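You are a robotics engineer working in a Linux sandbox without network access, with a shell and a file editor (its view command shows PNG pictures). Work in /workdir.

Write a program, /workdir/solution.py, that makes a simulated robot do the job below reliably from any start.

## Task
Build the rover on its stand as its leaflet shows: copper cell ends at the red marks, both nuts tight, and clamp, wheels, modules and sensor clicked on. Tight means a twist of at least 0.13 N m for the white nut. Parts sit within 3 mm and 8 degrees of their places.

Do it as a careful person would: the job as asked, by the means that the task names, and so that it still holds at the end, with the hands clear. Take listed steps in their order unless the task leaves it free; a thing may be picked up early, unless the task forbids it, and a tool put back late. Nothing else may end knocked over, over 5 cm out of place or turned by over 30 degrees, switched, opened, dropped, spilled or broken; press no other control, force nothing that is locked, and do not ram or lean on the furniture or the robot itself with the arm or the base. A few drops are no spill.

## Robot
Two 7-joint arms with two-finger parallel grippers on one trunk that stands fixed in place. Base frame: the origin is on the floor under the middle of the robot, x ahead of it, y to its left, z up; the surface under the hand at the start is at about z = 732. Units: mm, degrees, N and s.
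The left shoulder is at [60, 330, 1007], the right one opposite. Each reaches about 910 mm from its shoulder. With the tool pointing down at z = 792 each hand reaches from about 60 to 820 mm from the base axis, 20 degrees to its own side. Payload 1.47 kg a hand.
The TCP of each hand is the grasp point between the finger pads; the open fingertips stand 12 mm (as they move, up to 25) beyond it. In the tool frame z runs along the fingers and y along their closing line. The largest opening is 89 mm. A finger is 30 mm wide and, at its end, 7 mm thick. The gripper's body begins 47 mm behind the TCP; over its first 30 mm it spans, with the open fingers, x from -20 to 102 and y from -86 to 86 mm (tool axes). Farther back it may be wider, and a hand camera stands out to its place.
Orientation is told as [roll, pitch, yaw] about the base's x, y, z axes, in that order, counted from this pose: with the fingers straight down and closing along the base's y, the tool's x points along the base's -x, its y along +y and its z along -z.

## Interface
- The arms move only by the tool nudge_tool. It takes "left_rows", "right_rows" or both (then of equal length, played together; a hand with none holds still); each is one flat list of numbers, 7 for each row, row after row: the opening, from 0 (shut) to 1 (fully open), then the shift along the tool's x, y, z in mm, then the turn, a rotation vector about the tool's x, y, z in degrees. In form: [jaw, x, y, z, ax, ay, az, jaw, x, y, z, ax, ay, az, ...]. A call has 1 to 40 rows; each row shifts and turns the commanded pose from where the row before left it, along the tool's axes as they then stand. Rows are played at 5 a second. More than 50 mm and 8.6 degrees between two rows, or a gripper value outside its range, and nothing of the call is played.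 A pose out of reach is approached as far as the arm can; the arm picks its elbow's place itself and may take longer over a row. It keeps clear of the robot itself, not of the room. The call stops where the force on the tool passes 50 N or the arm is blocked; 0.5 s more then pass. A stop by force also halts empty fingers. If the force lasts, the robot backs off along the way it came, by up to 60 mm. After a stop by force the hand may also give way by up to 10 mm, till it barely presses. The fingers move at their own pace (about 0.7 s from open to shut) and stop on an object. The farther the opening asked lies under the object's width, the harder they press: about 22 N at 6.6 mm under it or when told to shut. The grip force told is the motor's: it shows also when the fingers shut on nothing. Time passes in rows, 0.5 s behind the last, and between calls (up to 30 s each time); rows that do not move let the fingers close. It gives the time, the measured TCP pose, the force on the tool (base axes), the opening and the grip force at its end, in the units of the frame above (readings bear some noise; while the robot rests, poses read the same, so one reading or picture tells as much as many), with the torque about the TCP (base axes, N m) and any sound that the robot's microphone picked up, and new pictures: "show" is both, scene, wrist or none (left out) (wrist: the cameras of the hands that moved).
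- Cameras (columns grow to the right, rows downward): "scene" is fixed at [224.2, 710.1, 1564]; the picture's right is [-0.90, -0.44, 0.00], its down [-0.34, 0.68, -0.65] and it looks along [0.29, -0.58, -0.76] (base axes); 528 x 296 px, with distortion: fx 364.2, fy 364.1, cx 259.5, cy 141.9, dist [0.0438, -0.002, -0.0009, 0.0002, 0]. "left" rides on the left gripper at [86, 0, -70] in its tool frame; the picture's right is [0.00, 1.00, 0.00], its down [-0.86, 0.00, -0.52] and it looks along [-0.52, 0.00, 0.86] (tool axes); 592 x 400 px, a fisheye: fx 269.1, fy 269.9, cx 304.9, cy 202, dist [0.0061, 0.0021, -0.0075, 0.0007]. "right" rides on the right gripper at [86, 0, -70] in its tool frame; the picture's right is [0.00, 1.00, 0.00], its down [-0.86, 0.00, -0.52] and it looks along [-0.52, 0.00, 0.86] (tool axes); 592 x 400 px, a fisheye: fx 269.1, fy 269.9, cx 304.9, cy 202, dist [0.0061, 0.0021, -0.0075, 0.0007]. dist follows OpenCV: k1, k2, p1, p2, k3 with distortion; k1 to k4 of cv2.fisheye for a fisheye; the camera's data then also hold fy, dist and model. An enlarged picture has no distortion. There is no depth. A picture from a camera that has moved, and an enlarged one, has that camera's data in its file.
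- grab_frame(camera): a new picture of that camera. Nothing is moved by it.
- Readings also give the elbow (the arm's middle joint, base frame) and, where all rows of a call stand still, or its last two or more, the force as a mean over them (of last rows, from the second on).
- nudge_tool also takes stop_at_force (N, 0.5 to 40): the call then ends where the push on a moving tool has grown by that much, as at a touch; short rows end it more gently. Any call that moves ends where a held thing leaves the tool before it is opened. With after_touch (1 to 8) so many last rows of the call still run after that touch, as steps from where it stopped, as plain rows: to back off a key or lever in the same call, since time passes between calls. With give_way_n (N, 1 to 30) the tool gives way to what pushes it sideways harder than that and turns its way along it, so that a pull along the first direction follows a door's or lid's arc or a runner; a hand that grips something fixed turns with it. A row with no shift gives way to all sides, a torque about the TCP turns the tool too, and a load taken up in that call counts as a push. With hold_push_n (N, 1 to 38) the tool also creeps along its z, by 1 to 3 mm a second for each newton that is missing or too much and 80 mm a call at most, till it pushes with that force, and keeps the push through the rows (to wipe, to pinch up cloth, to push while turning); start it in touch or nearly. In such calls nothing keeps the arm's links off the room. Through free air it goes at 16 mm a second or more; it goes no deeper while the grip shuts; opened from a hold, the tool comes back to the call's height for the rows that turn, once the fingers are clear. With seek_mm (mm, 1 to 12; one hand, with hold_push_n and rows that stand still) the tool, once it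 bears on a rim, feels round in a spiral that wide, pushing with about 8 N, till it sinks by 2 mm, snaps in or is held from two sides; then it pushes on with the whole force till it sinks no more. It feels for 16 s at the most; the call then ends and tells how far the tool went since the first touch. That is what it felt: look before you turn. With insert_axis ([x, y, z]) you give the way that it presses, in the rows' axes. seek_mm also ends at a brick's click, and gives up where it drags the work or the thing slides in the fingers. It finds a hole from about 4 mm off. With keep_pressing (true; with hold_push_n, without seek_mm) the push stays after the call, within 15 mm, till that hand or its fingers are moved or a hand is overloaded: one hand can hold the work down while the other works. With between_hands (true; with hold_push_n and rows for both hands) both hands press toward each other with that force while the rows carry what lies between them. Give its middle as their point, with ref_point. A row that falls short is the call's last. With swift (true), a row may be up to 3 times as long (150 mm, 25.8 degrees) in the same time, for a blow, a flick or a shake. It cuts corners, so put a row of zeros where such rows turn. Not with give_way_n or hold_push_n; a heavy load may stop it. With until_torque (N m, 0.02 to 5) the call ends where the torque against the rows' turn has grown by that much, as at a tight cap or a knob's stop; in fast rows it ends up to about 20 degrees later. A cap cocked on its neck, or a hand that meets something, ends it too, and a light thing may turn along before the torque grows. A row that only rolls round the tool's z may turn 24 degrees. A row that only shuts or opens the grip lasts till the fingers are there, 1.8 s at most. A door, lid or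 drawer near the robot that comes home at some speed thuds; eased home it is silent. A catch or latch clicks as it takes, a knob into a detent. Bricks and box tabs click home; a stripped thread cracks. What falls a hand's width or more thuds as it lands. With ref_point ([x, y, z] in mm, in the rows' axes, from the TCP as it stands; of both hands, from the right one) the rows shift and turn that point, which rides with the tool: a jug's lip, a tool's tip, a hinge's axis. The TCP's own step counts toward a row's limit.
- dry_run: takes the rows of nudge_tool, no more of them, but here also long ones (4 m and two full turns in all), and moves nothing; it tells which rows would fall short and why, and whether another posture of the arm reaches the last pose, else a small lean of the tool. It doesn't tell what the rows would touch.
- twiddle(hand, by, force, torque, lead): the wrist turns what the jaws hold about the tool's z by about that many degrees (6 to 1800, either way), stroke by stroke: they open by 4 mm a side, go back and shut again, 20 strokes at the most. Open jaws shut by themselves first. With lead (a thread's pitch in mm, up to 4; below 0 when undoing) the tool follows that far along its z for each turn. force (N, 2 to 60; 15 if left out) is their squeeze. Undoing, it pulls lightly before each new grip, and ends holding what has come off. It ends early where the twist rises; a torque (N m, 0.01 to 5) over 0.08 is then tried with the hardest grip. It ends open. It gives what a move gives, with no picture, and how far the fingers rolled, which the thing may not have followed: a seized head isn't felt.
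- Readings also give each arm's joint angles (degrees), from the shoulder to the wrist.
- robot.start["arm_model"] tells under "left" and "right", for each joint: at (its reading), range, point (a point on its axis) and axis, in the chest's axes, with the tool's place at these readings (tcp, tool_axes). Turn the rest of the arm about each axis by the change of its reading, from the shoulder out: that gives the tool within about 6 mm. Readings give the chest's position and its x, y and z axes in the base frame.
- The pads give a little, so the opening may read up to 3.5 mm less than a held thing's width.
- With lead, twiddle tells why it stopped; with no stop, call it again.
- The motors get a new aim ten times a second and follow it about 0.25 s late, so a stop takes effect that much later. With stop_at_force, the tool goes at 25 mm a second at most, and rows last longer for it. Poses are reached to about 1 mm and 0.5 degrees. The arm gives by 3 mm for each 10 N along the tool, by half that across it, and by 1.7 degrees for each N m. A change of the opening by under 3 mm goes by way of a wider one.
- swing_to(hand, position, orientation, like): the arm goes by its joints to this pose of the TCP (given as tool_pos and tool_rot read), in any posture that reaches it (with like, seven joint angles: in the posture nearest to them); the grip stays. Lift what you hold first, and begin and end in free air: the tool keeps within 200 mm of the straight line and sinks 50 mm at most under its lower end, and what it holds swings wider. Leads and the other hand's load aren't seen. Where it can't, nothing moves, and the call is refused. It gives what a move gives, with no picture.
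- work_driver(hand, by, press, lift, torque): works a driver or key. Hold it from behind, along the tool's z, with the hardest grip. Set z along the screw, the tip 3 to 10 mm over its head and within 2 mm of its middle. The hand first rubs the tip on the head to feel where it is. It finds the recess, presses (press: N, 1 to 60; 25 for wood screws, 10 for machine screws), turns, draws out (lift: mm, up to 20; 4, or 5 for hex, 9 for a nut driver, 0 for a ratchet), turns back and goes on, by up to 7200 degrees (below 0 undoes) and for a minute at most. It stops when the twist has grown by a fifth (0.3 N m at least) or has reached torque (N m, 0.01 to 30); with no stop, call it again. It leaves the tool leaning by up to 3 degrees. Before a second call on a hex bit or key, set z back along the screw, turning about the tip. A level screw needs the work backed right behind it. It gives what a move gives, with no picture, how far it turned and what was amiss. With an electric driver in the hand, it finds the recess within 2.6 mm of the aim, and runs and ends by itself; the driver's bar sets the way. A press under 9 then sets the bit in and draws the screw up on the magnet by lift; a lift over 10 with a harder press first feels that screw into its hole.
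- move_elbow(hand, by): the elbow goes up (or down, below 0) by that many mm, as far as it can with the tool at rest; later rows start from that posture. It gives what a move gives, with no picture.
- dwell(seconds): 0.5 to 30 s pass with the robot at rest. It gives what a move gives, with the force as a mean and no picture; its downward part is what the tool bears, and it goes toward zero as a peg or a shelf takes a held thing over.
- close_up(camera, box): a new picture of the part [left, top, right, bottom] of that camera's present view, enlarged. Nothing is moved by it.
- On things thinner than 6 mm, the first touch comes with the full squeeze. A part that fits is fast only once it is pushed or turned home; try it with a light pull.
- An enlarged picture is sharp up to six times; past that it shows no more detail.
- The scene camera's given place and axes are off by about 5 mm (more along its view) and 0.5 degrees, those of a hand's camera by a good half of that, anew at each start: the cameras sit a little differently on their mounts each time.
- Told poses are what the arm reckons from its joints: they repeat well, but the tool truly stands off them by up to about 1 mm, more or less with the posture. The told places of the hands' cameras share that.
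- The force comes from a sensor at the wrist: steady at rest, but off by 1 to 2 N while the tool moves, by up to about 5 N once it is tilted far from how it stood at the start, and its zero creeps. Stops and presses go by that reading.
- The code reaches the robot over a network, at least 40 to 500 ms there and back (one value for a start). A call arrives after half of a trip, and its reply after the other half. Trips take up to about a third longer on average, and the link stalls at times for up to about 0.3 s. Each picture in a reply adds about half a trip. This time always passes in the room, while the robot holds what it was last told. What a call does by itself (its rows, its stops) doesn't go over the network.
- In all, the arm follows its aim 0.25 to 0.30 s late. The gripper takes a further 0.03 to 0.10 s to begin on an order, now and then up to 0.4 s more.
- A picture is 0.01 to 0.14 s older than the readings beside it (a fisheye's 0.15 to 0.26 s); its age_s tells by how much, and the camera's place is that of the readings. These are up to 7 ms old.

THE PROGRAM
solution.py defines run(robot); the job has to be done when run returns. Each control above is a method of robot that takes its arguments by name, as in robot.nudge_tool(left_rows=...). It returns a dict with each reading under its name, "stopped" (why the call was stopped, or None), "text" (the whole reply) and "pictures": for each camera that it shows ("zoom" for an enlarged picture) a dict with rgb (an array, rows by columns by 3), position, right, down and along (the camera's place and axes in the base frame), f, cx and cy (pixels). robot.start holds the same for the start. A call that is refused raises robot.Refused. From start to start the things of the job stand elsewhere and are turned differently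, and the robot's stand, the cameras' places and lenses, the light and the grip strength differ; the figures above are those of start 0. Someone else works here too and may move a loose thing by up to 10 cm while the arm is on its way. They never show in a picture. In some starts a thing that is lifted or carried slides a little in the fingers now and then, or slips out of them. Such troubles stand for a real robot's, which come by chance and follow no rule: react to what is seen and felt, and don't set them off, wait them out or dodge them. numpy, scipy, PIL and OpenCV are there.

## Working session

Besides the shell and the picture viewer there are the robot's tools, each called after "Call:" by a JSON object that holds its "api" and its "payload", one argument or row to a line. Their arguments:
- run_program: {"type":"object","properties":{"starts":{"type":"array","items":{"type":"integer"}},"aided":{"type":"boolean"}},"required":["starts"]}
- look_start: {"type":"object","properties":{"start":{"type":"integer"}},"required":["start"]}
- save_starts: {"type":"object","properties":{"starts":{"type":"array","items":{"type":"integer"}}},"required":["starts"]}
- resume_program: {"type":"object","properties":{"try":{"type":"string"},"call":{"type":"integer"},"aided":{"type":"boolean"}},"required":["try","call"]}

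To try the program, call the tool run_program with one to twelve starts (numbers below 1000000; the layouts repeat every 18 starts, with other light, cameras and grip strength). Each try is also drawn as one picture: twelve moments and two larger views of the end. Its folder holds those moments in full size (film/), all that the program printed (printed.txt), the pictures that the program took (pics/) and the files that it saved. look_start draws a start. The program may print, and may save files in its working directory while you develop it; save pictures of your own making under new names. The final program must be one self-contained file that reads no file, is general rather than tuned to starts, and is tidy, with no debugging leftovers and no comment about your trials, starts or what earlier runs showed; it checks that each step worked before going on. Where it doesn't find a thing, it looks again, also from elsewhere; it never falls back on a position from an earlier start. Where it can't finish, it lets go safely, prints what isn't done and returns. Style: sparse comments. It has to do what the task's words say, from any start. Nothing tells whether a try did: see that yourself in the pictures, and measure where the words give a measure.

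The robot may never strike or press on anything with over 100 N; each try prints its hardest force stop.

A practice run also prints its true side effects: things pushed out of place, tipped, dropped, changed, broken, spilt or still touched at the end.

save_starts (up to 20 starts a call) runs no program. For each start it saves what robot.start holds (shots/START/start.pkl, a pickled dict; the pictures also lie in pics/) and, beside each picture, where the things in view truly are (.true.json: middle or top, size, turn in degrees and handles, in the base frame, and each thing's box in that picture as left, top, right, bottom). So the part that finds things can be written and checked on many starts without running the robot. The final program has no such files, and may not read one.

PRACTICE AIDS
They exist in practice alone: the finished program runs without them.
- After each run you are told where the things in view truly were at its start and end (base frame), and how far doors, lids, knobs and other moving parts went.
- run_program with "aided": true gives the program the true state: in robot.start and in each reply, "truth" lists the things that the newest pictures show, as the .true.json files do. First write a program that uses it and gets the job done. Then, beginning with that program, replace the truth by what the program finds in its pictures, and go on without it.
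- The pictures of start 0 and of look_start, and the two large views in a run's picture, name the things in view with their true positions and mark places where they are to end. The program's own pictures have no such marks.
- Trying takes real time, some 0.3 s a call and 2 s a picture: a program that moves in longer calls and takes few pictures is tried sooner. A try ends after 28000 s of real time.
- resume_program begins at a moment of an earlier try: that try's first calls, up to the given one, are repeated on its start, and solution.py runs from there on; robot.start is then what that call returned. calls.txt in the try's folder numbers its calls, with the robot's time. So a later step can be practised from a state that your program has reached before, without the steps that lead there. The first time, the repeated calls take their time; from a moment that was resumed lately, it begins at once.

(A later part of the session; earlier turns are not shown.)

```bash
cd /workdir && cat src/i_bench.py
```

```text
# ---------------------------------------------------------------- getting about and looking

NO_LOAD = np.zeros((0, 3))


class Lost(Trouble):
    """A part is not where it was thought to be."""

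    def __init__(self, part, why):
        super().__init__(f"the {part.kind.name} {why}")
        self.part = part


def box_points(shape, pose, margin):
    lo, hi = shape.extent()
    return apply(pose, list(itertools.product(*zip(lo - margin, hi + margin))))


class Bench:
    """What is known of the table, and the moves that keep clear of it.

    grip is the tool's pose on the held part; play is how far the chassis has shifted on its stand."""

    def __init__(self, robot):
        self.link = Link(robot)
        self.hands = [Hand(self.link, "left", 1), Hand(self.link, "right", -1)]
        self.hand, self.room, self.parts, self.lost, self.ruled_out = None, None, [], [], []
        self.held, self.grip, self.width, self.play = None, None, 0.0, np.eye(4)

    @property
    def chassis(self):
        return self.hand.chassis @ self.play

    @property
    def floor(self):
        return self.hand.chassis[2, 3] - STAND

    def loose(self, kind=None):
        return [part for part in self.parts if part.fitted is None and kind in (None, part.kind)]

    def assembly(self, without=None):
        return [(CHASSIS, self.chassis)] + [(part.kind.shape, self.chassis @ part.fitted) for part in self.parts
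                                            if part.fitted is not None and part is not without]

    def things(self, without=None):
        return self.assembly(without) + [(part.kind.shape, part.pose) for part in self.loose() if part is not without]

    def neighbours(self, part):
        return [(shape, pose) for shape, pose in self.things(part)
                if shape is CHASSIS or np.linalg.norm(pose[:2, 3] - part.middle[:2]) < part.kind.radius + 100]

    def obstacles(self, without=None):
        return Obstacles(self.room, self.things(without))

    def seat_of(self, job):
        return self.chassis @ (job.seat if job.base is None else job.base.part.fitted @ job.seat)

    def rest_pose(self, hand):
        return frame((380, hand.side * 420, 1050), hand_axes(hand.side * 120))

    def use(self, hand):
        if self.hand not in (None, hand):
            self.park()
        self.hand = hand

    def park(self):
        hand, rest = self.hand, self.rest_pose(self.hand)
        hand.opening = hand.opening if self.held else OPEN
        hand.move(shifted(hand.aim, Z * max(0, (1000 if hand.contorted else 930) - hand.aim[2, 3])))
        if not hand.contorted:
            hand.move(*hand.sweep(hand.aim, rest))
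        if np.abs(hand.reading("joint angles") - hand.arm.solve(rest)[0][0]).max() > 25:
            hand.swing(rest)

    def travel(self, goal):
        """Up, across and down, as low as is clear."""
        hand, held = self.hand, self.held
        load = NO_LOAD if held is None else apply(inverse(self.grip), held.kind.points)
        obstacles, path = self.room and self.obstacles(held), hand.sweep(hand.aim, goal)
        for level in min(hand.aim[2, 3], goal[2, 3]) + np.arange(0, 200, 12):
            rise = np.linspace(max(0, level - hand.aim[2, 3]), max(0, level - goal[2, 3]), len(path))
            raised = [shifted(pose, Z * by) for pose, by in zip(path, rise)]
            if not obstacles or obstacles.clear(raised, max(hand.opening, hand.gap), load):
                break
        hand.reach(*raised, goal, step=40.0 if held is None else 22.0)

    def viewpoints(self, hand, target, distance, yaw):
        """Tool poses that look at a target, with their costs."""
        offsets, leans, farther = (grid.ravel() for grid in np.meshgrid(np.arange(-180, 180, 30), (-12, 0, 12, 25, 40), (0, 60)))
        poses = np.array([sighting(target, yaw + offset, lean, distance + more) for offset, lean, more in zip(offsets, leans, farther)])
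        cost = hand.effort(poses) + np.abs(offsets) / 90 + np.abs(leans) / 25 + 0.7 * (leans == 25) + farther / 15
        return poses, cost + (self.obstacles().cost(poses, OPEN) if self.room else 0)

    def use_nearer_hand(self, target):
        def cost(hand):
            across = max(-hand.side * target[1] - 60, 0) / 100
            return self.viewpoints(hand, target, 170, hand.side * 150)[1].min() + across + (hand is not self.hand)

        self.use(min(self.hands, key=cost))

    def look_from_above(self, target, distance, yaw, part=None):
        poses, cost = self.viewpoints(self.hand, target, distance, yaw)
        if part is not None:
            corners, eyes = apply(part.pose, part.kind.corners[::5]), (poses @ CAMERA)[:, :3, 3]
            for shape, pose in self.neighbours(part):
                back = inverse(pose)
                first = shape.cast(apply(back, np.repeat(eyes, len(corners), 0)), apply(back, np.tile(corners, (len(eyes), 1))))[0]
                cost += 4 * (first < 0.99).reshape(len(eyes), -1).mean(1)
        if not np.isfinite(cost.min()):
            raise Trouble(f"the {self.hand.name} hand cannot look there")
        self.hand.opening = OPEN
        self.travel(poses[cost.argmin()])

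    def rough_chassis(self, views):
        plan = Plan(views, np.array([560.0, 0, TABLE_HEIGHT + STAND]), (330, 400), 4.0)
        middle = plan.points[len(plan.points) // 2, plan.points.shape[1] // 2]
        plate = Shape().box(both(90), both(45), (-4, 0), ORANGE)
        poses = [frame(middle, turn(Z * yaw)) for yaw in np.arange(0, 180, 5)]
        scores, which = plan.match(plate, poses)
        at = np.unravel_index(scores.argmax(), scores.shape)
        return shifted(poses[which[at]], plan.points[at] - middle) if scores[at] > 0.6 else None

    def find_chassis(self):
        guess = self.rough_chassis([hand.view(self.link.readings["pictures"][hand.name]) for hand in self.hands])
        for hand in self.hands:
            hand.swing(self.rest_pose(hand))
        self.use(self.hands[1])
        spots = [(550, 0), (550, -200), (650, 100), (400, 100)]
        for attempt in range(7):
            spot = spots[attempt % 4] if guess is None else guess[:2, 3]
            self.look_from_above(np.array([*spot, TABLE_HEIGHT + STAND]), 380 if guess is None else 270, -170)
            guess = self.rough_chassis([self.hand.look()])
            if guess is not None and np.linalg.norm(guess[:2, 3] - spot) < 45:
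                return guess
        raise Trouble("the chassis was not found")

    def get_bearings(self, pose):
        """Colour balance, camera mount and chassis pose for the hand in use."""
        hand, views = self.hand, []
        for yaw in (200, 135, 70, 10, 100):
            self.look_from_above(pose[:3, 3], 210, hand.side * yaw)
            if not views:
                wide = hand.look()
                balance_on_mat(hand, wide, pose)
            views.append(hand.look(box_points(CHASSIS, pose, 2)))
        starts = [pose @ frame(axes=turn(Z * (flip + by))) for flip in (0, 180) for by in (-2, 0, 2)]
        pose = max((fit_chassis(views[1], start, True) for start in starts), key=lambda fit: fit.quality).pose
        calibrate(hand, views, pose, self.feel(apply(pose, (25, 0, 0))))

    def feel(self, spot):
        """Where the shut fingertips meet a level surface that lies near a spot."""
        hand = self.hand
        hand.opening = 0
        above = frame(spot + Z * (tip_depth(0) + 55), hand_axes(hand.side * 100))
        self.travel(above)
        hand.move(shifted(above, -40 * Z), step=10)
        touched = hand.move(shifted(above, -72 * Z), step=2, stop_at_force=3)["stopped"]
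        hand.press(-Z, 4)
        felt = apply(hand.pose, Z * tip_depth(0))
        hand.reach(above)
        if not touched:
            raise Trouble(f"the {hand.name} hand did not feel the chassis")
        return felt

    def scan(self, twist=0):
        """Whole pictures of this hand's half of the table."""
        views = []
        for dx, dy in ((-110, 70), (-110, 240), (90, 240), (90, 70)):
            target = self.chassis[:3, 3] + (dx, self.hand.side * dy, -STAND)
            self.look_from_above(target, 320, self.hand.side * 165 + twist)
            views.append(self.hand.look())
        return views

    def survey(self):
        pose, views = self.find_chassis(), []
        for hand in reversed(self.hands):
            self.use(hand)
            self.get_bearings(pose)
            pose = hand.chassis
            views += self.scan()
        self.room = Room(Plan(views, pose[:3, 3] - Z * STAND, (400, 520), Room.STEP))
        for _ in range(3):
            self.search(views)
            doubtful = [part for part in self.parts if part.view is None and not self.room.mat[self.room.cells(part.middle)]]
            for part in doubtful:
                try:
                    self.use_nearer_hand(part.middle)
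                    self.inspect(part, self.hand.side * 150)
                except Trouble:
                    self.parts.remove(part)
                    self.ruled_out.append((part.kind, part.middle))
            if all(part in self.parts for part in doubtful):
                break
        for part in self.parts:
            self.room.forget(part.kind.shape, part.pose, part.kind.rest == 0)

    def table_plan(self, views, others=()):
        plan = Plan(views, self.chassis[:3, 3] + (0, 0, 12 - STAND), (270, 390), 2.0, others)
        plan.seen &= ndimage.binary_erosion(self.room.table[self.room.cells(plan.points)], iterations=2)
        plan.tints *= plan.seen
        for thing in self.things():
            plan.erase(*thing)
        return plan

    def candidates(self, plan, kind, faces, count):
        off_mat = ndimage.distance_transform_edt(~self.room.mat)[self.room.cells(plan.points)] * Room.STEP
        free = plan.seen * (1 - 0.3 * ramp(off_mat, 30, 70))
        for other, spot in self.ruled_out:
            if other is kind:
                free *= np.linalg.norm(plan.points[..., :2] - spot[:2], axis=-1) > 14
        found = []
        for score, pose in sorted((pair for face in faces for pair in spot_kind(plan, kind, face, self.floor + kind.rest, count, free)), key=lambda pair: -pair[0]):
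            part = Part(kind, pose)
            if score > 0.42 and all(np.linalg.norm(part.middle - other.middle) > 15 for other in found):
                found.append(part)
        return found[:count]

    def search(self, views):
        """Looks in the views for the parts that are unaccounted for, lying as they come."""
        plan = self.table_plan(views)
        for kind in KINDS:
            missing = kind.count - sum(part.kind is kind for part in self.parts)
            for part in self.candidates(plan, kind, kind.faces[:1], missing) if missing else ():
                self.parts.append(part)
                plan.erase(kind.shape, part.pose)

    def inspect(self, part, yaw):
        """A close look at a loose part, which settles its pose."""
        kind = part.kind
        self.look_from_above(part.middle, 150 + 0.6 * kind.radius, yaw, part)
        view, others = self.hand.look(box_points(kind.shape, part.pose, 9)), self.neighbours(part)
        score, fit = fit_loose(kind, part.pose, view, others)
        if score < 0.42 or fit.quality < 0.48:
            raise Lost(part, "is not where it was")
        self.accept(part, laid_flat(kind, fit, view, others, self.floor).pose, view)

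    def accept(self, part, pose, view):
        part.pose, part.view = part.kind.upright(spokes_out(pose, view, part.pose) if part.kind is WHEEL else pose), view

    def identify(self, part):
        """Two close looks at what may be a part lying on any face."""
        kind, views = part.kind, []
        self.use_nearer_hand(part.middle)
        around = part.middle + (kind.radius + 14) * np.vstack([np.eye(3), -np.eye(3)])
        for yaw in (190, 90):
            self.look_from_above(part.middle, 165 + 0.6 * kind.radius, self.hand.side * yaw, part)
            views.append(self.hand.look(around))
        fit = fit_fallen(kind, np.r_[part.middle[:2], self.floor], views, self.neighbours(part))
        if fit is None or fit.quality < 0.48:
            return False
        self.accept(part, fit.pose, max(views, key=lambda view: abs(unit(view.eye - part.middle) @ fit.pose[:3, 2])))
        return True

    def find(self, kind, views):
        for part in self.candidates(self.table_plan(views, self.things()), kind, kind.faces, 2):
            spot = part.middle
            if self.identify(part):
                self.parts.append(part)
                return True
            self.ruled_out.append((kind, spot))
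        return False

    def look_for(self, kind, near=None):
        """Searches round the place where a part was last known, then all over the table."""
        views, self.ruled_out = [], []
        for yaw in (170, 60) if near is not None else ():
            target = np.r_[near[:2], self.floor]
            self.use_nearer_hand(target)
            self.look_from_above(target, 290, self.hand.side * yaw)
            views.append(self.hand.look())
            if self.find(kind, views):
                return
        for twist in (40, -40):
            for hand in sorted(self.hands, key=lambda hand: hand is not self.hand):
                self.use(hand)
                if self.find(kind, self.scan(twist)):
                    return
```

```bash
cd /workdir && cat src/k_work.py src/l_build.py
```

```text
# ---------------------------------------------------------------- handling parts

class Handler(Bench):
    """Takes, carries and fits parts."""

    def hover(self, part, tool, width):
        top = apply(part.pose, part.kind.corners)[:, 2].max()
        tips = apply(tool, [(x, 0, tip_depth(width)) for x in both(15)])[:, 2].min()
        return max(38.0, top - tips + 14)

    def pick(self, part, grasp):
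        hand, kind, others = self.hand, part.kind, self.neighbours(part)
        rise = Z * self.hover(part, grasp.pose @ grasp.grip, grasp.width)
        hand.opening = grasp.opening
        self.travel(shifted(grasp.pose @ grasp.grip, rise))
        view = hand.look(box_points(kind.shape, grasp.pose, 7))
        part.pose = self.confirm(part, grasp.pose, view, others)
        tool = part.pose @ grasp.grip
        aim = hand.command(view, tool)
        hand.move(shifted(aim, rise - 8 * Z))
        if hand.move(shifted(aim, 4 * Z), *(shifted(aim, z * Z) for z in (2, 0)), stop_at_force=5)["stopped"]:
            raise Trouble(f"the fingers met something beside the {kind.name}")
        offset = (inverse(tool) @ hand.pose)[:3, 3] * (1, 0, 1)
        hand.set_opening(max(grasp.width - 10, 0))
        if not grasp.width - 4.5 < hand.gap < grasp.width + 2.5:
            hand.set_opening(grasp.opening)
            raise Trouble(f"the fingers did not close on the {kind.name}")
        self.held, self.grip, self.width = part, grasp.grip @ frame(offset), grasp.width
        hand.move(shifted(aim, 4 * Z), shifted(aim, rise), step=15)
        self.check_hold()

    def confirm(self, part, pose, view, others):
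        """The pose of an inspected part as it shows from the hand that is about to take it."""
        kind = part.kind
        if colour_match(kind, pose, view, 4, others)[0][0] < 0.3:
            raise Lost(part, "has gone")
        fit = fit_near(kind, pose, view, others)
        if fit.quality < 0.42:
            raise Trouble(f"the {kind.name} has shifted")
        fit = Fit(kind.shape, fit.pose, [view, part.view], loose_freedoms(kind, fit.pose, view, 1, 3, 1, 2), others, search=False)
        return laid_flat(kind, fit, view, others, self.floor).pose

    def check_hold(self):
        part = self.held
        part.pose = self.hand.pose @ inverse(self.grip)
        if self.hand.gap < max(self.width - 5, 3):
            self.held = None
            raise Lost(part, "slipped out of the fingers")

    def carry(self, goal):
        try:
            self.travel(goal)
        finally:
            self.check_hold()

    def sight_held(self, view):
        """Corrects the grip from a picture of the held part."""
        kind, best = self.held.kind, None
        pivot = shifted(view.tool, view.tool[:3, 2] * (tip_depth(self.width) - 3))
        pose = view.tool @ inverse(self.grip)
        for slide, spread in ((0, dict(x=0.5, z=0.6, b=2.5)), (2, dict(x=0.6, z=2.5, b=6))):
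            free = without_spin(kind, pose, freedoms(view.tool[:3, :3], **spread, y=0.5, a=0.7, c=0.7))
            free[:, :3] += np.radians(np.cross(free[:, 3:], (pose - pivot)[:3, 3]))
            fit = Fit(kind.shape, shifted(pose, slide * view.tool[:3, 2]), [view], free, self.assembly())
            if best is None or fit.quality > best.quality + 0.06:
                best = fit
        if best.quality < 0.33:
            raise Trouble(f"the {kind.name} sits askew in the fingers")
        self.grip = inverse(best.pose) @ view.tool
        return best.pose

    def let_go(self, opening, rise):
        hand = self.hand
        self.held.pose, self.held = hand.pose @ inverse(self.grip), None
        hand.set_opening(min(opening, OPEN))
        hand.reach(shifted(hand.aim, 5 * Z), shifted(hand.aim, rise * Z), step=12)

    def put_down(self, goal, sighted=True):
        hand, part, kind = self.hand, self.held, self.held.kind
        self.carry(shifted(goal @ self.grip, 25 * Z))
        view = hand.look(box_points(kind.shape, part.pose, 6))
        if sighted:
            self.sight_held(view)
        part.pose = kind.resting(goal[:3, :3], np.r_[apply(goal, kind.middle)[:2], self.floor])
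        aim = hand.command(view, part.pose @ self.grip)
        rise = self.hover(part, aim, self.width)
        hand.move(shifted(aim, 14 * Z))
        hand.move(*(shifted(aim, z * Z) for z in (3, 2, 1, 0, -0.6)), stop_at_force=3)
        self.check_hold()
        self.let_go(self.width + 10, rise)
        part.pose = kind.settled(part.pose, self.floor)

    def base_fit(self, job, view):
        """The job's seat as a view shows it."""
        base = job.base and job.base.part
        shape, pose = (base.kind.shape, self.chassis @ base.fitted) if base else (CHASSIS, self.chassis)
        fit = Fit(shape, pose, [view], freedoms(x=0.7, y=0.7, c=0.5, z=0.15), self.assembly(base)[1:])
        if fit.quality > 0.5:
            level = shifted(fit.pose, Z * (pose - fit.pose)[2, 3])
            if base:
                base.fitted = inverse(self.chassis) @ level
            else:
                self.play = inverse(self.hand.chassis) @ level
        return (fit.pose if fit.quality > 0.35 else pose) @ job.seat

    def line_up(self, view, goal, way):
        hand = self.hand
        hand.move(hand.command(view, goal), step=4)
        for _ in range(2):
            error = twist_between(hand.pose, goal)
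            if np.linalg.norm(np.cross(error[:3], way)) < 0.5:
                break
            hand.move(moved(hand.aim, 0.7 * error))

    def bring_to_seat(self, job, way):
        """Lines the held part up just short of its seat, and gives the tool's pose at the end of its way."""
        hand, kind, seat, planned = self.hand, job.kind, self.seat_of(job), self.grip
        self.carry(shifted(seat @ self.grip, -way * (job.depth + STANDOFF)))
        view = hand.look([*box_points(kind.shape, self.held.pose, 3), *box_points(kind.shape, seat, 25)])
        view.covers.append((kind.shape, self.sight_held(view)))
        shift, swing = apart(planned, self.grip)
        if shift > 5 or swing > 8:
            raise Trouble(f"the {kind.name} has slid in the fingers")
        goal = shifted(self.base_fit(job, view) @ self.grip, -job.drop * way)
        self.line_up(view, shifted(goal, -way * (job.depth - job.drop + 3)), way)
        return goal

    def push_home(self, job, goal, way):
        """Whether the held part went on as far as it should."""
        hand, snaps = self.hand, self.link.snaps

        def short():
            self.check_hold()
            return (goal - hand.pose)[:3, 3] @ way

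        allowed = THREAD + 1.3 if job.kind is NUT else 1.2
        hand.move(shifted(hand.aim, way * (short() + 0.7 * (not job.drop))), step=1.3, stop_at_force=5)
        if self.link.snaps == snaps and short() > allowed:
            hand.press(way, 9, seek_mm=3)
        if job.clicks:
            return self.click(way, snaps)
        if not job.drop and job.kind is not NUT:
            hand.press(way, 8)
        return short() < allowed + 0.3

    def click(self, way, snaps):
        for force in (8, 16, 25):
            if self.link.snaps == snaps:
                self.hand.press(way, force)
        return self.link.snaps > snaps

    def attach(self, job):
        hand, way = self.hand, self.chassis[:3, :3] @ job.way
        for _ in range(3):
            goal = self.bring_to_seat(job, way)
            if self.push_home(job, goal, way):
                break
            hand.reach(shifted(goal, -way * (job.depth - job.drop + STANDOFF)), step=4)
        else:
            raise Trouble(f"the {job.name} did not go on")
        if job.kind is NUT:
            self.tighten(goal @ inverse(self.grip))
        self.let_go(max(self.width + 5, hand.opening), 45)

    def tighten(self, seat):
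        hand = self.hand
        for _ in range(12):
            reply = self.link.call("twiddle", hand=hand.name, by=360, force=15, torque=0.2, lead=0.8)
            hand.aim, hand.opening = hand.pose, hand.gap
            if "torque" in (reply["stopped"] or ""):
                return
            hand.move(frame(seat[:3, 3] + Z * (10.3 + tip_depth(21)), hand.aim[:3, :3]), step=2, stop_at_force=5)

    def sight_seated(self, job, part):
        """Whether a picture shows the part on its seat; its pose becomes what the picture shows."""
        kind = job.kind
        view = self.hand.look(box_points(kind.shape, self.seat_of(job), 25))
        view.covers.append((kind.shape, self.seat_of(job)))
        seat = self.base_fit(job, view)
        view.covers.pop()
        axes = np.column_stack([np.cross(job.way, X), X, -job.way])
        free = without_spin(kind, seat, freedoms(self.chassis[:3, :3] @ axes, z=2, a=2.5, b=2.5, x=0.4, y=0.4, c=0.7))
        fit = Fit(kind.shape, seat, [view], free, self.assembly())
        part.pose, part.view = fit.pose, view
        shift = np.linalg.norm(part.middle - apply(seat, kind.middle))
        return fit.quality > 0.35 and shift < 2.8 and apart(fit.pose, seat)[1] < 5


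# ---------------------------------------------------------------- the job

def spacing(part, kind, pose):
    """The level distance from a part to another kind of part at a pose."""
    ours, theirs = (apply(T, sort.points[::3])[:, :2] for sort, T in ((part.kind, part.pose), (kind, pose)))
    return np.linalg.norm(ours[:, None] - theirs, axis=-1).min()


class Builder(Handler):
    def aside(self, part, hands):
        return Planner(self, part).moving(part.pose, part.kind.level(part.pose[:3, :3])[2], hands)

    def route(self, job, part, hands):
        return Planner(self, part).route(job, part.pose, hands)

    def choose(self, job):
        """The next part to take for a job, a way to plan its grasp, and that grasp. It may be one that is in the way."""
        parts = self.loose(job.kind)
        if np.isfinite(Planner(self, parts[0]).seat_costs(job).min()):
            found = [(part, self.route(job, part, self.hands)) for part in parts]
            best = cheapest(grasp for _, grasp in found)
            if best:
                return next(part for part, grasp in found if grasp is best), partial(self.route, job), best
            places = [part.pose for part in parts]
        else:
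            places = [self.seat_of(job)]
        gaps = {other: min(spacing(other, job.kind, pose) + 99 * (pose is other.pose) for pose in places) for other in self.loose()}
        for other in sorted(gaps, key=gaps.get):
            grasp = gaps[other] < 70 and self.aside(other, self.hands)
            if grasp:
                return other, self.aside, grasp
        raise Trouble(f"the {job.kind.name} cannot be brought to its seat")

    def take(self, job):
        """Picks up the part that a job needs moved next."""
        part, plan, grasp = self.choose(job)
        for _ in range(3):
            self.use(grasp.hand)
            self.inspect(part, split_yaw(grasp.pose @ grasp.grip)[0] + 40 * grasp.hand.side)
            grasp = plan(part, [self.hand]) or plan(part, self.hands)
            if grasp is None:
                break
            if grasp.hand is self.hand:
                self.pick(part, grasp)
                return grasp
        raise Trouble(f"the {part.kind.name} cannot be taken where it lies")

    def read_mark(self, job):
        """Turns a cell's seat so that its copper end comes to the red mark."""
        seat = self.seat_of(job)
        self.use_nearer_hand(seat[:3, 3])
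        self.look_from_above(seat[:3, 3], 175, heading(self.chassis[:3, 0]) + 180 * (self.hand.side > 0))
        view = self.hand.look(box_points(CELL.shape, seat, 35))
        seat = self.base_fit(job, view)
        marks = np.array([[(x, y, z - job.seat[2, 3]) for x in np.linspace(-3, 3, 7)] for y, z in ((27.4, 14.3), (16, 2.7))])
        ahead, behind = (redness(view, apply(seat, marks * (1, side, 1))) for side in (1, -1))
        if abs(ahead - behind) < 0.2:
            raise Trouble(f"the red mark for {job.name} was not made out")
        if behind > ahead:
            job.seat = job.seat @ frame(axes=turn(Z * 180))

    def fit_part(self, job):
        if not self.loose(job.kind):
            self.look_for(job.kind)
        if not self.loose(job.kind):
            raise Trouble(f"no {job.kind.name} was found")
        if job.kind is CELL:
            self.read_mark(job)
        for _ in range(6):
            grasp, part = self.take(job), self.held
            if grasp.goal is None:
                self.attach(job)
                self.sight_seated(job, part)
                job.part, part.fitted = part, inverse(self.chassis) @ self.seat_of(job)
                return
            self.put_down(grasp.goal)
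        raise Trouble(f"the {job.kind.name} would not lie as needed")

    def lay_aside(self):
        part = self.held
        planner, grasp = Planner(self, part), Grasp(0, self.hand, part.pose, self.grip, self.width, OPEN)
        found = planner.laying(grasp, *planner.places(part.kind.level(part.pose[:3, :3])[2], part.middle), 1)
        if not found:
            raise Trouble(f"there is no room to lay the {part.kind.name} down")
        self.put_down(found[0].goal, sighted=False)

    def stand_clear(self):
        """After trouble: lifts the hand and lays down what it holds."""
        hand = self.hand
        hand.aim = hand.pose
        hand.play([STILL] * 2)
        if self.held:
            self.check_hold()
        hand.move(shifted(hand.aim, Z * np.clip(self.floor + 110 - hand.aim[2, 3], 0, 50)), step=12)
        if hand.contorted:
            self.park()
        if self.held:
            self.check_hold()
            self.lay_aside()

    def do(self, job):
        trouble = None
        for _ in range(10):
            try:
                if trouble:
                    self.stand_clear()
                while self.lost:
                    part = self.lost.pop()
                    self.look_for(part.kind, part.middle)
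                return self.fit_part(job)
            except Trouble as new:
                trouble = new
                print(f"{job.name}: {trouble}")
                self.hand.setbacks.append(self.hand.goal)
                if isinstance(trouble, Lost):
                    self.parts.remove(trouble.part)
                    self.lost.append(trouble.part)
        raise trouble


def run(robot):
    builder, jobs = Builder(robot), leaflet()
    try:
        builder.survey()
        for job in jobs:
            builder.do(job)
        builder.park()
        print("The rover is built.")
    except Trouble as trouble:
        print(f"Stopped, as {trouble}. Not done:", ", ".join(job.name for job in jobs if job.part is None))
```

```bash
cd /workdir; ls dev; cat dev/wrap.py dev/mk.sh dev/lib.py dev/ed.py; ls runs | tail -30
```

```text
balances.pkl
base.py
collect1.py
collect_last.py
colours.npy
d1.py
d2.py
d3.py
d4.py
d5.py
dims.py
ed.py
full.py
k1.py
k2.py
lg.sh
lib.py
m.py
main1.py
main2.py
mk.sh
mont.py
mountL0.pkl
mounts.pkl
ortho.py
poses.pkl
show.py
sum.py
t1.py
t10.py
t11.py
t12.py
t13.py
t14.py
t15.py
t16.py
t17.py
t18.py
t19.py
t2.py
t20.py
t21.py
t22.py
t3.py
t4.py
t5.py
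t6.py
t7.py
t8.py
t9.py
wrap.py

# ======== DEV ONLY ========
import os, time, pickle, re, traceback, resource
np.set_printoptions(precision=2,suppress=True,linewidth=200)
_LOG=open('log.txt','w'); _S={'t':0,'n':0,'calls':0,'pics':0}
def log(*a): print('%6.1f'%_S['t'],*a,file=_LOG,flush=True)
def _draw(view,items,name,step=0.8,size=560):
    im=(255*np.clip(view.image/np.percentile(view.image,99.5),0,1)**0.7).astype(np.uint8)[:,:,::-1].copy()
    for k,(s,T) in enumerate(items):
        p,t,n=visible_edges(s,T,view,step,[it for j,it in enumerate(items) if j!=k])
        for u,v in view.project(p): cv2.circle(im,(int(round(u*16)),int(round(v*16))),10,(0,255,0),-1,cv2.LINE_AA,4)
    _S['n']+=1; cv2.putText(im,'%d %s'%(_S['n'],name),(3,18),0,0.6,(0,255,255),2)
    cv2.imwrite('v%03d.jpg'%_S['n'],im,[cv2.IMWRITE_JPEG_QUALITY,88]); return 'v%03d'%_S['n']
def _keep(view,**more):
    pickle.dump(dict(lens=view.lens,rgb=view.rgb,camera=view.camera,tool=view.tool,gap=view.gap,balance=view.balance,**more),open('v%03d.pkl'%_S['n'],'wb'))
def _wrap(cls,name):
    old=getattr(cls,name)
    def deco(f): setattr(cls,name,lambda self,*a,**k: f(old,self,*a,**k))
    return deco
def _names(things):
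    nm={id(k.shape):k.name for k in KINDS}
    return [(nm.get(id(s),'chassis'),T) for s,T in things]
@_wrap(Hand,'view')
def _(old,self,picture):
    v=old(self,picture); v.rgb=picture['rgb']; v.gap=self.gap; v.balance=self.balance; return v
@_wrap(Link,'call')
def _(old,self,control,**k):
    r=old(self,control,**k); _S['calls']+=1; _S['t']=r.get('time_s',_S['t'])
    o=' '.join('%s=%s'%(a[:5],b) for a,b in k.items() if not a.endswith('_rows') and a not in('position','orientation','like','box','camera','insert_axis'))
    if control not in('close_up','grab_frame'):
        h='left' if 'left_rows' in k or k.get('hand')=='left' else 'right'
        extra=[l for l in r['text'].split('\n') if not re.match(r'(left_|right_|chest|time_s|\w+ joints allow)',l) and l.strip()]
        if o or r['stopped'] or VERBOSE or 'heard' in r['text']: log('   #%d'%_S['calls'],control[:5],o,np.array(r[h+'_tool_pos']),'F',np.array(r[h+'_force']),'gap',r[h+'_finger_gap'],'|',re.sub(r'; the commanded pose.*|the force on the tool changed by|as much as was|\(\w+ hand\)','',' / '.join(extra))[:400])
    return r
def _rel(A,B):
    D=inverse(A)@B; return np.r_[D[:3,3],turn_of(D[:3,:3])]
_F=[]; _fit=Fit.__init__
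def _finit(self,*a,**k): _fit(self,*a,**k); _F.append(self); del _F[:-6]
Fit.__init__=_finit
def _qs(n): return [round(float(f.quality),2) for f in _F[-n:]]
@_wrap(Bench,'get_bearings')
def _(old,self,pose):
    old(self,pose); h=self.hand; log('bearings',h.name,'mount',_rel(np.eye(4),h.mount),'chassis',h.chassis[:3,3],turn_of(h.chassis[:3,:3]),h.balance)
@_wrap(Bench,'search')
def _(old,self,*a,**k):
    n=list(self.parts); r=old(self,*a,**k); log('search',[(p.kind.name,*p.middle.round().astype(int).tolist()) for p in self.parts if p not in n]); return r
@_wrap(Bench,'inspect')
def _(old,self,part,*a):
    before=part.pose; look=self.hand.look; seen=[]
    self.hand.look=lambda *a: seen.append(look(*a)) or seen[-1]
    try: old(self,part,*a)
    finally:
        del self.hand.look
        if seen: log('inspect',part.kind.name,part.middle,'up',part.pose[2,:3],'moved',np.round(apart(before,part.pose),1),_qs(2),_draw(seen[-1],[(part.kind.shape,part.pose)],'inspect')); _keep(seen[-1],kind=part.kind.name,pose=before,others=_names(self.neighbours(part)))
@_wrap(Handler,'confirm')
def _(old,self,part,pose,view,others):
    new=pose
    try: new=old(self,part,pose,view,others); return new
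    finally: log('confirm',_rel(pose,new),_qs(3),_draw(view,[(part.kind.shape,new)],'confirm')); _keep(view,kind=part.kind.name,pose=pose,others=_names(others))
@_wrap(Handler,'pick')
def _(old,self,part,g):
    lean=lambda T:round(np.degrees(np.arctan2(T[2,0],-T[2,2])))
    log('PICK #%d'%_S['calls'],part.kind.name,g.hand.name,'cost %.1f w %.0f open %.0f lean'%(g.cost,g.width,g.opening),lean(g.pose@g.grip),'' if g.goal is None else ('to',lean(g.goal@g.grip),g.goal[:3,3].round()))
    old(self,part,g); log('  picked gap',self.hand.gap,'force',self.hand.reading('grasp_force'))
@_wrap(Handler,'sight_held')
def _(old,self,view):
    g=self.grip; kind=self.held.kind
    try: return old(self,view)
    finally: log('held',_rel(g,self.grip),_qs(2),_draw(view,[(kind.shape,view.tool@inverse(self.grip))],'held')); _keep(view,kind=kind.name,pose=view.tool@inverse(g),others=_names(self.assembly()))
@_wrap(Handler,'base_fit')
def _(old,self,job,view):
    was=self.seat_of(job); seat=old(self,job,view); base=seat@inverse(job.seat)
    log('base',_rel(was@inverse(job.seat),base),'play',_rel(np.eye(4),self.play)[[0,1,5]],_qs(1),_draw(view,[(job.base.kind.shape if job.base else CHASSIS,base)],'base')); return seat
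@_wrap(Handler,'line_up')
def _(old,self,view,goal,way):
    c=_S['calls']; old(self,view,goal,way); log('lined',twist_between(self.hand.pose,goal),_S['calls']-c,'goal',goal[:3,3])
@_wrap(Handler,'push_home')
def _(old,self,job,goal,way):
    r=old(self,job,goal,way); C=inverse(self.chassis); log('PUSHED' if r else 'NOT HOME',twist_between(C@goal,C@self.hand.pose)); return r
@_wrap(Handler,'sight_seated')
def _(old,self,job,part):
    base=self.base_fit; seen=[]
    self.base_fit=lambda *a: seen.append(base(*a)) or seen[-1]
    r=old(self,job,part); del self.base_fit; C=inverse(self.chassis); M=frame(part.kind.middle)
    log('SEATED' if r else 'NOT SEATED',job.name,twist_between(C@seen[-1]@M,C@part.pose@M),_qs(1),_draw(part.view,[(part.kind.shape,part.pose)],'verify')); _keep(part.view,kind=part.kind.name,pose=self.seat_of(job),others=_names(self.assembly())); return r
@_wrap(Bench,'identify')
def _(old,self,part):
    look=Hand.look; seen=[]; before=part.pose
    Hand.look=lambda *a: seen.append(look(*a)) or seen[-1]
    try: r=old(self,part)
    finally: Hand.look=look
    for v in seen: n=_draw(v,[(part.kind.shape,part.pose)],'identify'); _keep(v,kind=part.kind.name,pose=before,others=_names(self.neighbours(part)))
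    log('IDENTIFY',r,part.kind.name,part.middle,'up',part.pose[2,:3],n); return r
@_wrap(Bench,'find')
def _(old,self,kind,views):
    for v in views: n=_draw(v,[],'find'); _keep(v,kind=kind.name,pose=np.eye(4),others=_names(self.things()))
    log('FIND',kind.name,n); return old(self,kind,views)
_redness=redness
def redness(*a): r=_redness(*a); log('red %.2f'%r); return r
@_wrap(Builder,'do')
def _(old,self,job):
    save_state(self,_S['jobs'](),_S['calls']); log('=====',job.name,'#%d'%_S['calls'],'cpu %.0f'%time.process_time(),'rss',resource.getrusage(0).ru_maxrss//1000); return old(self,job)
_print=print
def print(*a,**k):
    if 'file' not in k: log('PRINT',*a)
    _print(*a,**k)
_leaflet=leaflet
def leaflet():
    jobs=_leaflet(); _S['jobs']=lambda: jobs; return jobs
def _known():
    k={n:v for n,v in globals().items() if isinstance(v,(Kind,Shape)) or (isinstance(v,type) and v.__module__==Bench.__module__)}
    k.update({'shape '+x.name:x.shape for x in KINDS}); return k
def save_state(b,jobs,name):
    ids={id(v):n for n,v in _known().items()}; ids[id(b.link.robot)]='robot'
    class P(pickle.Pickler):
        def persistent_id(self,o): return 'none' if isinstance(o,View) else ids.get(id(o))
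    r=b.link.readings; b.link.readings={k:v for k,v in r.items() if k!='pictures'}
    import gzip
    with gzip.open('state_%s.gz'%name,'wb',1) as f: P(f).dump((b,[(j.part,j.seat) for j in jobs],{k:v for k,v in _S.items() if k!="jobs"}))
    b.link.readings=r
def load_state(robot,path,jobs):
    import gzip
    k=_known(); k['robot']=robot; k['none']=None
    class U(pickle.Unpickler):
        def persistent_load(self,n): return k[n]
    b,parts,s=U(gzip.open(path,'rb')).load(); _S.update(s)
    for j,p in zip(jobs,parts): j.part,j.seat=p
    return b
@_wrap(Hand,'reach')
def _(old,self,*path,**k):
    try: return old(self,*path,**k)
    except Trouble:
        log('REACH',twist_between(self.pose,path[-1]),path[-1][:3,3],self.reading('joint angles'),self.arm.solve(path[-1]),self.link.readings['text'][-300:]); raise
_run=run
def run(robot):
    try: main(robot)
    except Exception: log(traceback.format_exc()); print('CRASH',traceback.format_exc()[-300:])
#!/bin/bash
# mk.sh [main] : dev build; no argument: final build
cd /workdir; if [ -z "$1" ]; then cat src/*.py > solution.py; else cat src/*.py dev/wrap.py dev/$1.py > solution.py; fi; python3 -m py_compile solution.py && wc -l solution.py
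import pickle, sys, time, glob, os
os.environ['OMP_NUM_THREADS']='1'
for f in sorted(glob.glob('/workdir/src/*.py')): exec(compile(open(f).read(),f,'exec'))
np.set_printoptions(precision=2,suppress=True,linewidth=170)
def L(f): return pickle.load(open(f,'rb'))
STARTS=(1,3,4,5,7,8,13,14,15,17)
def D(s): return L(f'/workdir/runs/007_start{s}/data.pkl')
def mkview(p,mount=np.eye(4)):
    told=told_camera(p); v=View(p,told@mount); v.told=told; v.tool=told@inverse(CAMERA)
    if 'gap' in p: v.covers=[(fingers(p['gap']),v.tool)]
    return v
def draw(view, items, name=None, step=0.7,size=None):
    im=(255*np.clip(view.image/np.percentile(view.image,99.5),0,1)**0.7).astype(np.uint8)[:,:,::-1].copy()
    for k,(s,T) in enumerate(items):
        p,t,n=visible_edges(s,T,view,step,[it for j,it in enumerate(items) if j!=k])
        for u,v in view.project(p): cv2.circle(im,(int(round(u*16)),int(round(v*16))),10,(0,255,0),-1,cv2.LINE_AA,4)
    if size: im=cv2.resize(im,None,fx=size/im.shape[1],fy=size/im.shape[1],interpolation=cv2.INTER_AREA)
    if name: cv2.imwrite(name,im)
    return im
def montage(ims,cols,name='/tmp/a.png'):
    ims=list(ims); H=max(i.shape[0] for i in ims); W=max(i.shape[1] for i in ims)
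    ims=[cv2.copyMakeBorder(i,0,H-i.shape[0],0,W-i.shape[1],0) for i in ims]
    while len(ims)%cols: ims.append(ims[0]*0)
    cv2.imwrite(name,np.vstack([np.hstack(ims[i:i+cols]) for i in range(0,len(ims),cols)]))
def label(im,t): cv2.putText(im,str(t),(3,14),0,0.45,(0,255,255),1); return im
NAMES={'gear motor':'motor','battery holder':'holder','dry cell':'cell','deck board':'deck','motor clamp':'clamp','rover wheel':'wheel','white nut':'nut','driver module':'driver','controller module':'controller','range sensor':'sensor'}
SH={k.name:k.shape for k in KINDS}; KD={k.name:k for k in KINDS}
def truth_pose(t):
    k=NAMES[t['name']]; lo,hi=SH[k].extent()
    return frame(t['centre'],turn(Z*t['yaw']))@frame(-(lo+hi)/2)
BAL=np.float32([1.04,1,0.92])
def balance_of(p,mount,C):
    v=View(p,told_camera(p)@mount,BAL); a=np.radians(np.arange(0,360,2))
    P=C+np.stack([np.outer([75,85,95,105],np.cos(a)),np.outer([120,130,140,150],np.sin(a)),np.full((4,180),-26.)],-1)
    c=v.sample(P)[v.shows(P)]; c=c[classify(c)[TABLE]>.3]; c=np.median(c/c[:,1:2],0)/MAT_COLOUR
    return np.float32(BAL*c/c[1])
def mkview(p,mount=np.eye(4),bal=BAL):
    told=told_camera(p); v=View(p,told@mount,bal); v.told=told; v.tool=told@inverse(CAMERA)
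    if 'gap' in p: v.covers=[(fingers(p['gap']),v.tool)]
    return v
PAL=np.float32([(120,130,130),(90,130,170),(0,0,0),(255,255,255),(160,120,120),(0,120,255),(0,80,160),(0,0,255),(0,255,255),(0,200,0),(200,200,0),(255,60,0),(255,0,160)])
def paint(t):
    t=t*np.float32([1,.8,1,1,.35,1,.99,1,1,1,1,1,1]).reshape(-1,*[1]*(t.ndim-1))
    return np.uint8(np.where(t.max(0)[...,None]>.3,PAL[t.argmax(0)],(80,0,80)))
class Rb: pass
def state(path):
    if 'load_state' not in globals():
        src=open('/workdir/dev/wrap.py').read(); exec('import pickle\n_S={}\n'+src[src.index('def _known'):src.index("@_wrap(Hand,'reach')")],globals())
    jobs=leaflet(); return load_state(Rb(),path,jobs),jobs
def kept(path):
    d=L(path); v=View(dict(d['lens'],rgb=d['rgb']),d['camera'],d['balance']); v.tool=d['tool']; v.covers=[(fingers(d['gap']),v.tool)]
    return v,KD[d['kind']],d['pose'],[(SH.get(n,CHASSIS),T) for n,T in d['others']]
def sub(path, old, new, count=1):
    path='/workdir/'+path
    s=open(path).read()
    assert s.count(old)>=1, (path, old)
    assert count!=1 or s.count(old)==1, ('ambiguous', path, old)
    open(path,'w').write(s.replace(old,new))
def between(path, start, end, new):
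    """replace from start marker up to (not including) end marker; end None = end of file"""
    path='/workdir/'+path
    s=open(path).read(); i=s.index(start); j=len(s) if end is None else s.index(end,i+len(start))
    open(path,'w').write(s[:i]+new+s[j:])
008_start3
008_start8
009_start17
009_start3
009_start8
010_start17
010_start3
010_start8
011_start8
012_start8
013_start13
013_start14
013_start3
013_start8
014_start13
014_start14
014_start3
014_start8
015_start13
015_start3
015_start8
016_start18
016_start19
016_start20
016_start22
016_start23
016_start24
016_start25
016_start27
016_start28
```

```bash
cd /workdir && ls runs/016_start25 | head -40; cat runs/016_start25/log.txt | head -30 | cut -c1-260; ls runs/016_start25/pics | head -50; cat dev/full.py dev/m.py dev/sum.py
```

```text
calls.txt
film
film.png
log.txt
pics
printed.txt
solution.py
state_62.gz
v001.jpg
v001.pkl
v002.jpg
v002.pkl
v003.jpg
v003.pkl
v004.jpg
v004.pkl
v005.jpg
v005.pkl
v006.jpg
v006.pkl
v007.jpg
v007.pkl
v008.jpg
v008.pkl
v009.jpg
v009.pkl
v010.jpg
v010.pkl
v011.jpg
v011.pkl
v012.jpg
v012.pkl
v013.jpg
v013.pkl
v014.jpg
v014.pkl
v015.jpg
v015.pkl
v016.jpg
v016.pkl
   2.6    #1 swing hand=left [ 379.6  420.1 1049.7] F [ 0.   0.2 -0.2] gap 88.7 | 
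   5.2    #2 swing hand=right [ 379.6 -420.2 1049.6] F [-0.2  0.2  0.3] gap 88.7 | 
  33.1    #18 nudge stop_=3 [556.3 -25.8 782.4] F [-0.1 -0.7  0.6] gap 0.0 | stopped in row 10 :   asked
  34.7    #19 nudge hold_=4 [556.2 -25.9 782.3] F [0.  0.6 3.1] gap 0.0 | 
  37.0 bearings right mount [-3.56  0.95  1.65 -0.19 -0.16  0.  ] chassis [551.16   0.83 757.94] [  0.05   0.14 -90.14] [1.04 1.   0.98]
  78.6    #45 nudge stop_=3 [552.3 -26.2 782.7] F [-0.4  0.1  0.5] gap 0.0 | stopped in row 11 :   asked
  80.2    #46 nudge hold_=4 [552.3 -26.3 782.7] F [-1.6  1.2  4.1] gap 0.0 | 
  81.4 bearings left mount [ 0.09  0.12  0.61  0.15 -0.01 -0.01] chassis [551.79  -0.52 759.25] [  0.07   0.04 -90.11] [1.04 1.   0.92]
  94.2 search [('deck', 678, -13, 746), ('cell', 452, -33, 743), ('cell', 370, -87, 743), ('cell', 398, -217, 743), ('cell', 424, -79, 743), ('driver', 566, -167, 743), ('controller', 530, -243, 740), ('nut', 480, -241, 740), ('nut', 506, -147, 740), ('sensor'
 102.6 inspect clamp [349.79 -30.52 737.6 ] up [0. 0. 1.] moved [0. 0.] [0.12, 0.25] v001
 102.6 search [('clamp', 350, -15, 738)]
 106.8 inspect clamp [349.79 -14.52 737.6 ] up [0. 0. 1.] moved [0. 0.] [0.1, 0.11] v002
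 106.8 search [('clamp', 350, -47, 738)]
 110.8 inspect clamp [349.79 -46.52 737.6 ] up [0. 0. 1.] moved [0. 0.] [0.25, 0.27] v003
 110.8 ===== left motor #62 cpu 19 rss 339
 121.9 FIND motor v007
 145.4 FIND motor v011
 163.8 FIND motor v015
 178.0 IDENTIFY False motor [ 801.16 -141.17  763.67] up [1. 0. 0.] v017
 188.6    #95 swing hand=right [ 380.  -420.  1050.4] F [-0.2 -0.3 -0.2] gap 88.7 | 
 199.6 FIND motor v021
 199.6 PRINT left motor: no motor was found
 219.9 FIND motor v025
 243.7 FIND motor v029
 261.0 FIND motor v033
 274.2 IDENTIFY False motor [ 801.16 -141.17  763.67] up [1. 0. 0.] v035
 284.9    #138 swing hand=right [ 379.3 -420.3 1050. ] F [-0.3  0.   0.4] gap 88.7 | 
 296.8 FIND motor v039
 296.8 PRINT left motor: no motor was found
 317.8 FIND motor v043
000_left.json
000_left.png
000_right.json
000_right.png
000_scene.json
000_scene.png
005_right.json
005_right.png
008_right.json
008_right.png
009_zoom.json
009_zoom.png
011_zoom.json
011_zoom.png
014_zoom.json
014_zoom.png
016_zoom.json
016_zoom.png
019_zoom.json
019_zoom.png
029_right.json
029_right.png
031_right.json
031_right.png
033_right.json
033_right.png
036_right.json
036_right.png
041_left.json
041_left.png
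042_zoom.json
042_zoom.png
044_zoom.json
044_zoom.png
047_zoom.json
047_zoom.png
049_zoom.json
049_zoom.png
052_zoom.json
052_zoom.png
062_left.json
062_left.png
064_left.json
064_left.png
067_left.json
067_left.png
069_left.json
069_left.png
072_zoom.json
072_zoom.png
VERBOSE=False
def main(robot):
    _run(robot); print('t',_S['t'],'calls',_S['calls'],'cpu %.0f'%time.process_time())
import sys,cv2,numpy as np
cols,size=int(sys.argv[1]),int(sys.argv[2]); ims=[]; d=''
for a in sys.argv[3:]:
    if ':' in a: d,a=a.split(':'); d='runs/%03d_start%s/'%(int(d.split('_')[0]),d.split('_')[1])
    f=d+'v%03d.jpg'%int(a) if a.isdigit() else d+'pics/%03d_zoom.png'%int(a[1:]) if a[0]=='z' and a[1:].isdigit() else a
    im=cv2.imread(f); s=size/max(im.shape[:2]); im=cv2.resize(im,None,fx=s,fy=s,interpolation=cv2.INTER_AREA)
    ims.append(cv2.copyMakeBorder(im,0,size-im.shape[0],0,size-im.shape[1],0))
while len(ims)%cols: ims.append(ims[0]*0)
cv2.imwrite('/tmp/a.png',np.vstack([np.hstack(ims[i:i+cols]) for i in range(0,len(ims),cols)]))
import sys,re,glob
# short digest of a run's logs
for f in sorted(glob.glob('/workdir/runs/%03d_start*/log.txt'%int(sys.argv[1])),key=lambda f:int(re.search(r'start(\d+)',f)[1])):
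    s=re.search(r'start(\d+)',f)[1]
    if len(sys.argv)>2 and s not in sys.argv[2:]: continue
    job=''; out=[]; last=''
    for l in open(f):
        l=re.sub(r' +',' ',l.strip()).replace('[ ','[')
        m=re.match(r'[\d.]+ ===== (.*) #',l)
        if m: job=m[1]
        v=re.search(r'v\d\d\d',l); last=v[0] if v else last
        if 'PRINT' in l and 'PRINT t ' not in l and 'is built' not in l: out.append(l.split('PRINT ')[1][:70]+' '+last)
        elif 'NOT ' in l: out.append(job+': '+l.split(' ',1)[1][:90])
        elif ' held [' in l:
            x=[float(a) for a in re.search(r'\[(.*?)\]',l)[1].split()]
            if abs(x[0])>1.5 or abs(x[2])>2 or abs(x[4])>3: out.append('%s: slid x%.1f z%.1f b%.0f %s'%(job,x[0],x[2],x[4],last))
        elif 'seek_' in l and job!='clamp': out.append(job+': seek '+(re.search(r'touch: (\[.*?\])',l) or [0,'-'])[1])
        elif re.search(r'heard: (?!snap)',l): out.append(job+': '+re.search(r'heard: [^/]*',l)[0])
        elif 'Traceback' in l or 'Error' in l: out.append(l[:100])
    print(s,'|',' ; '.join(out))
```

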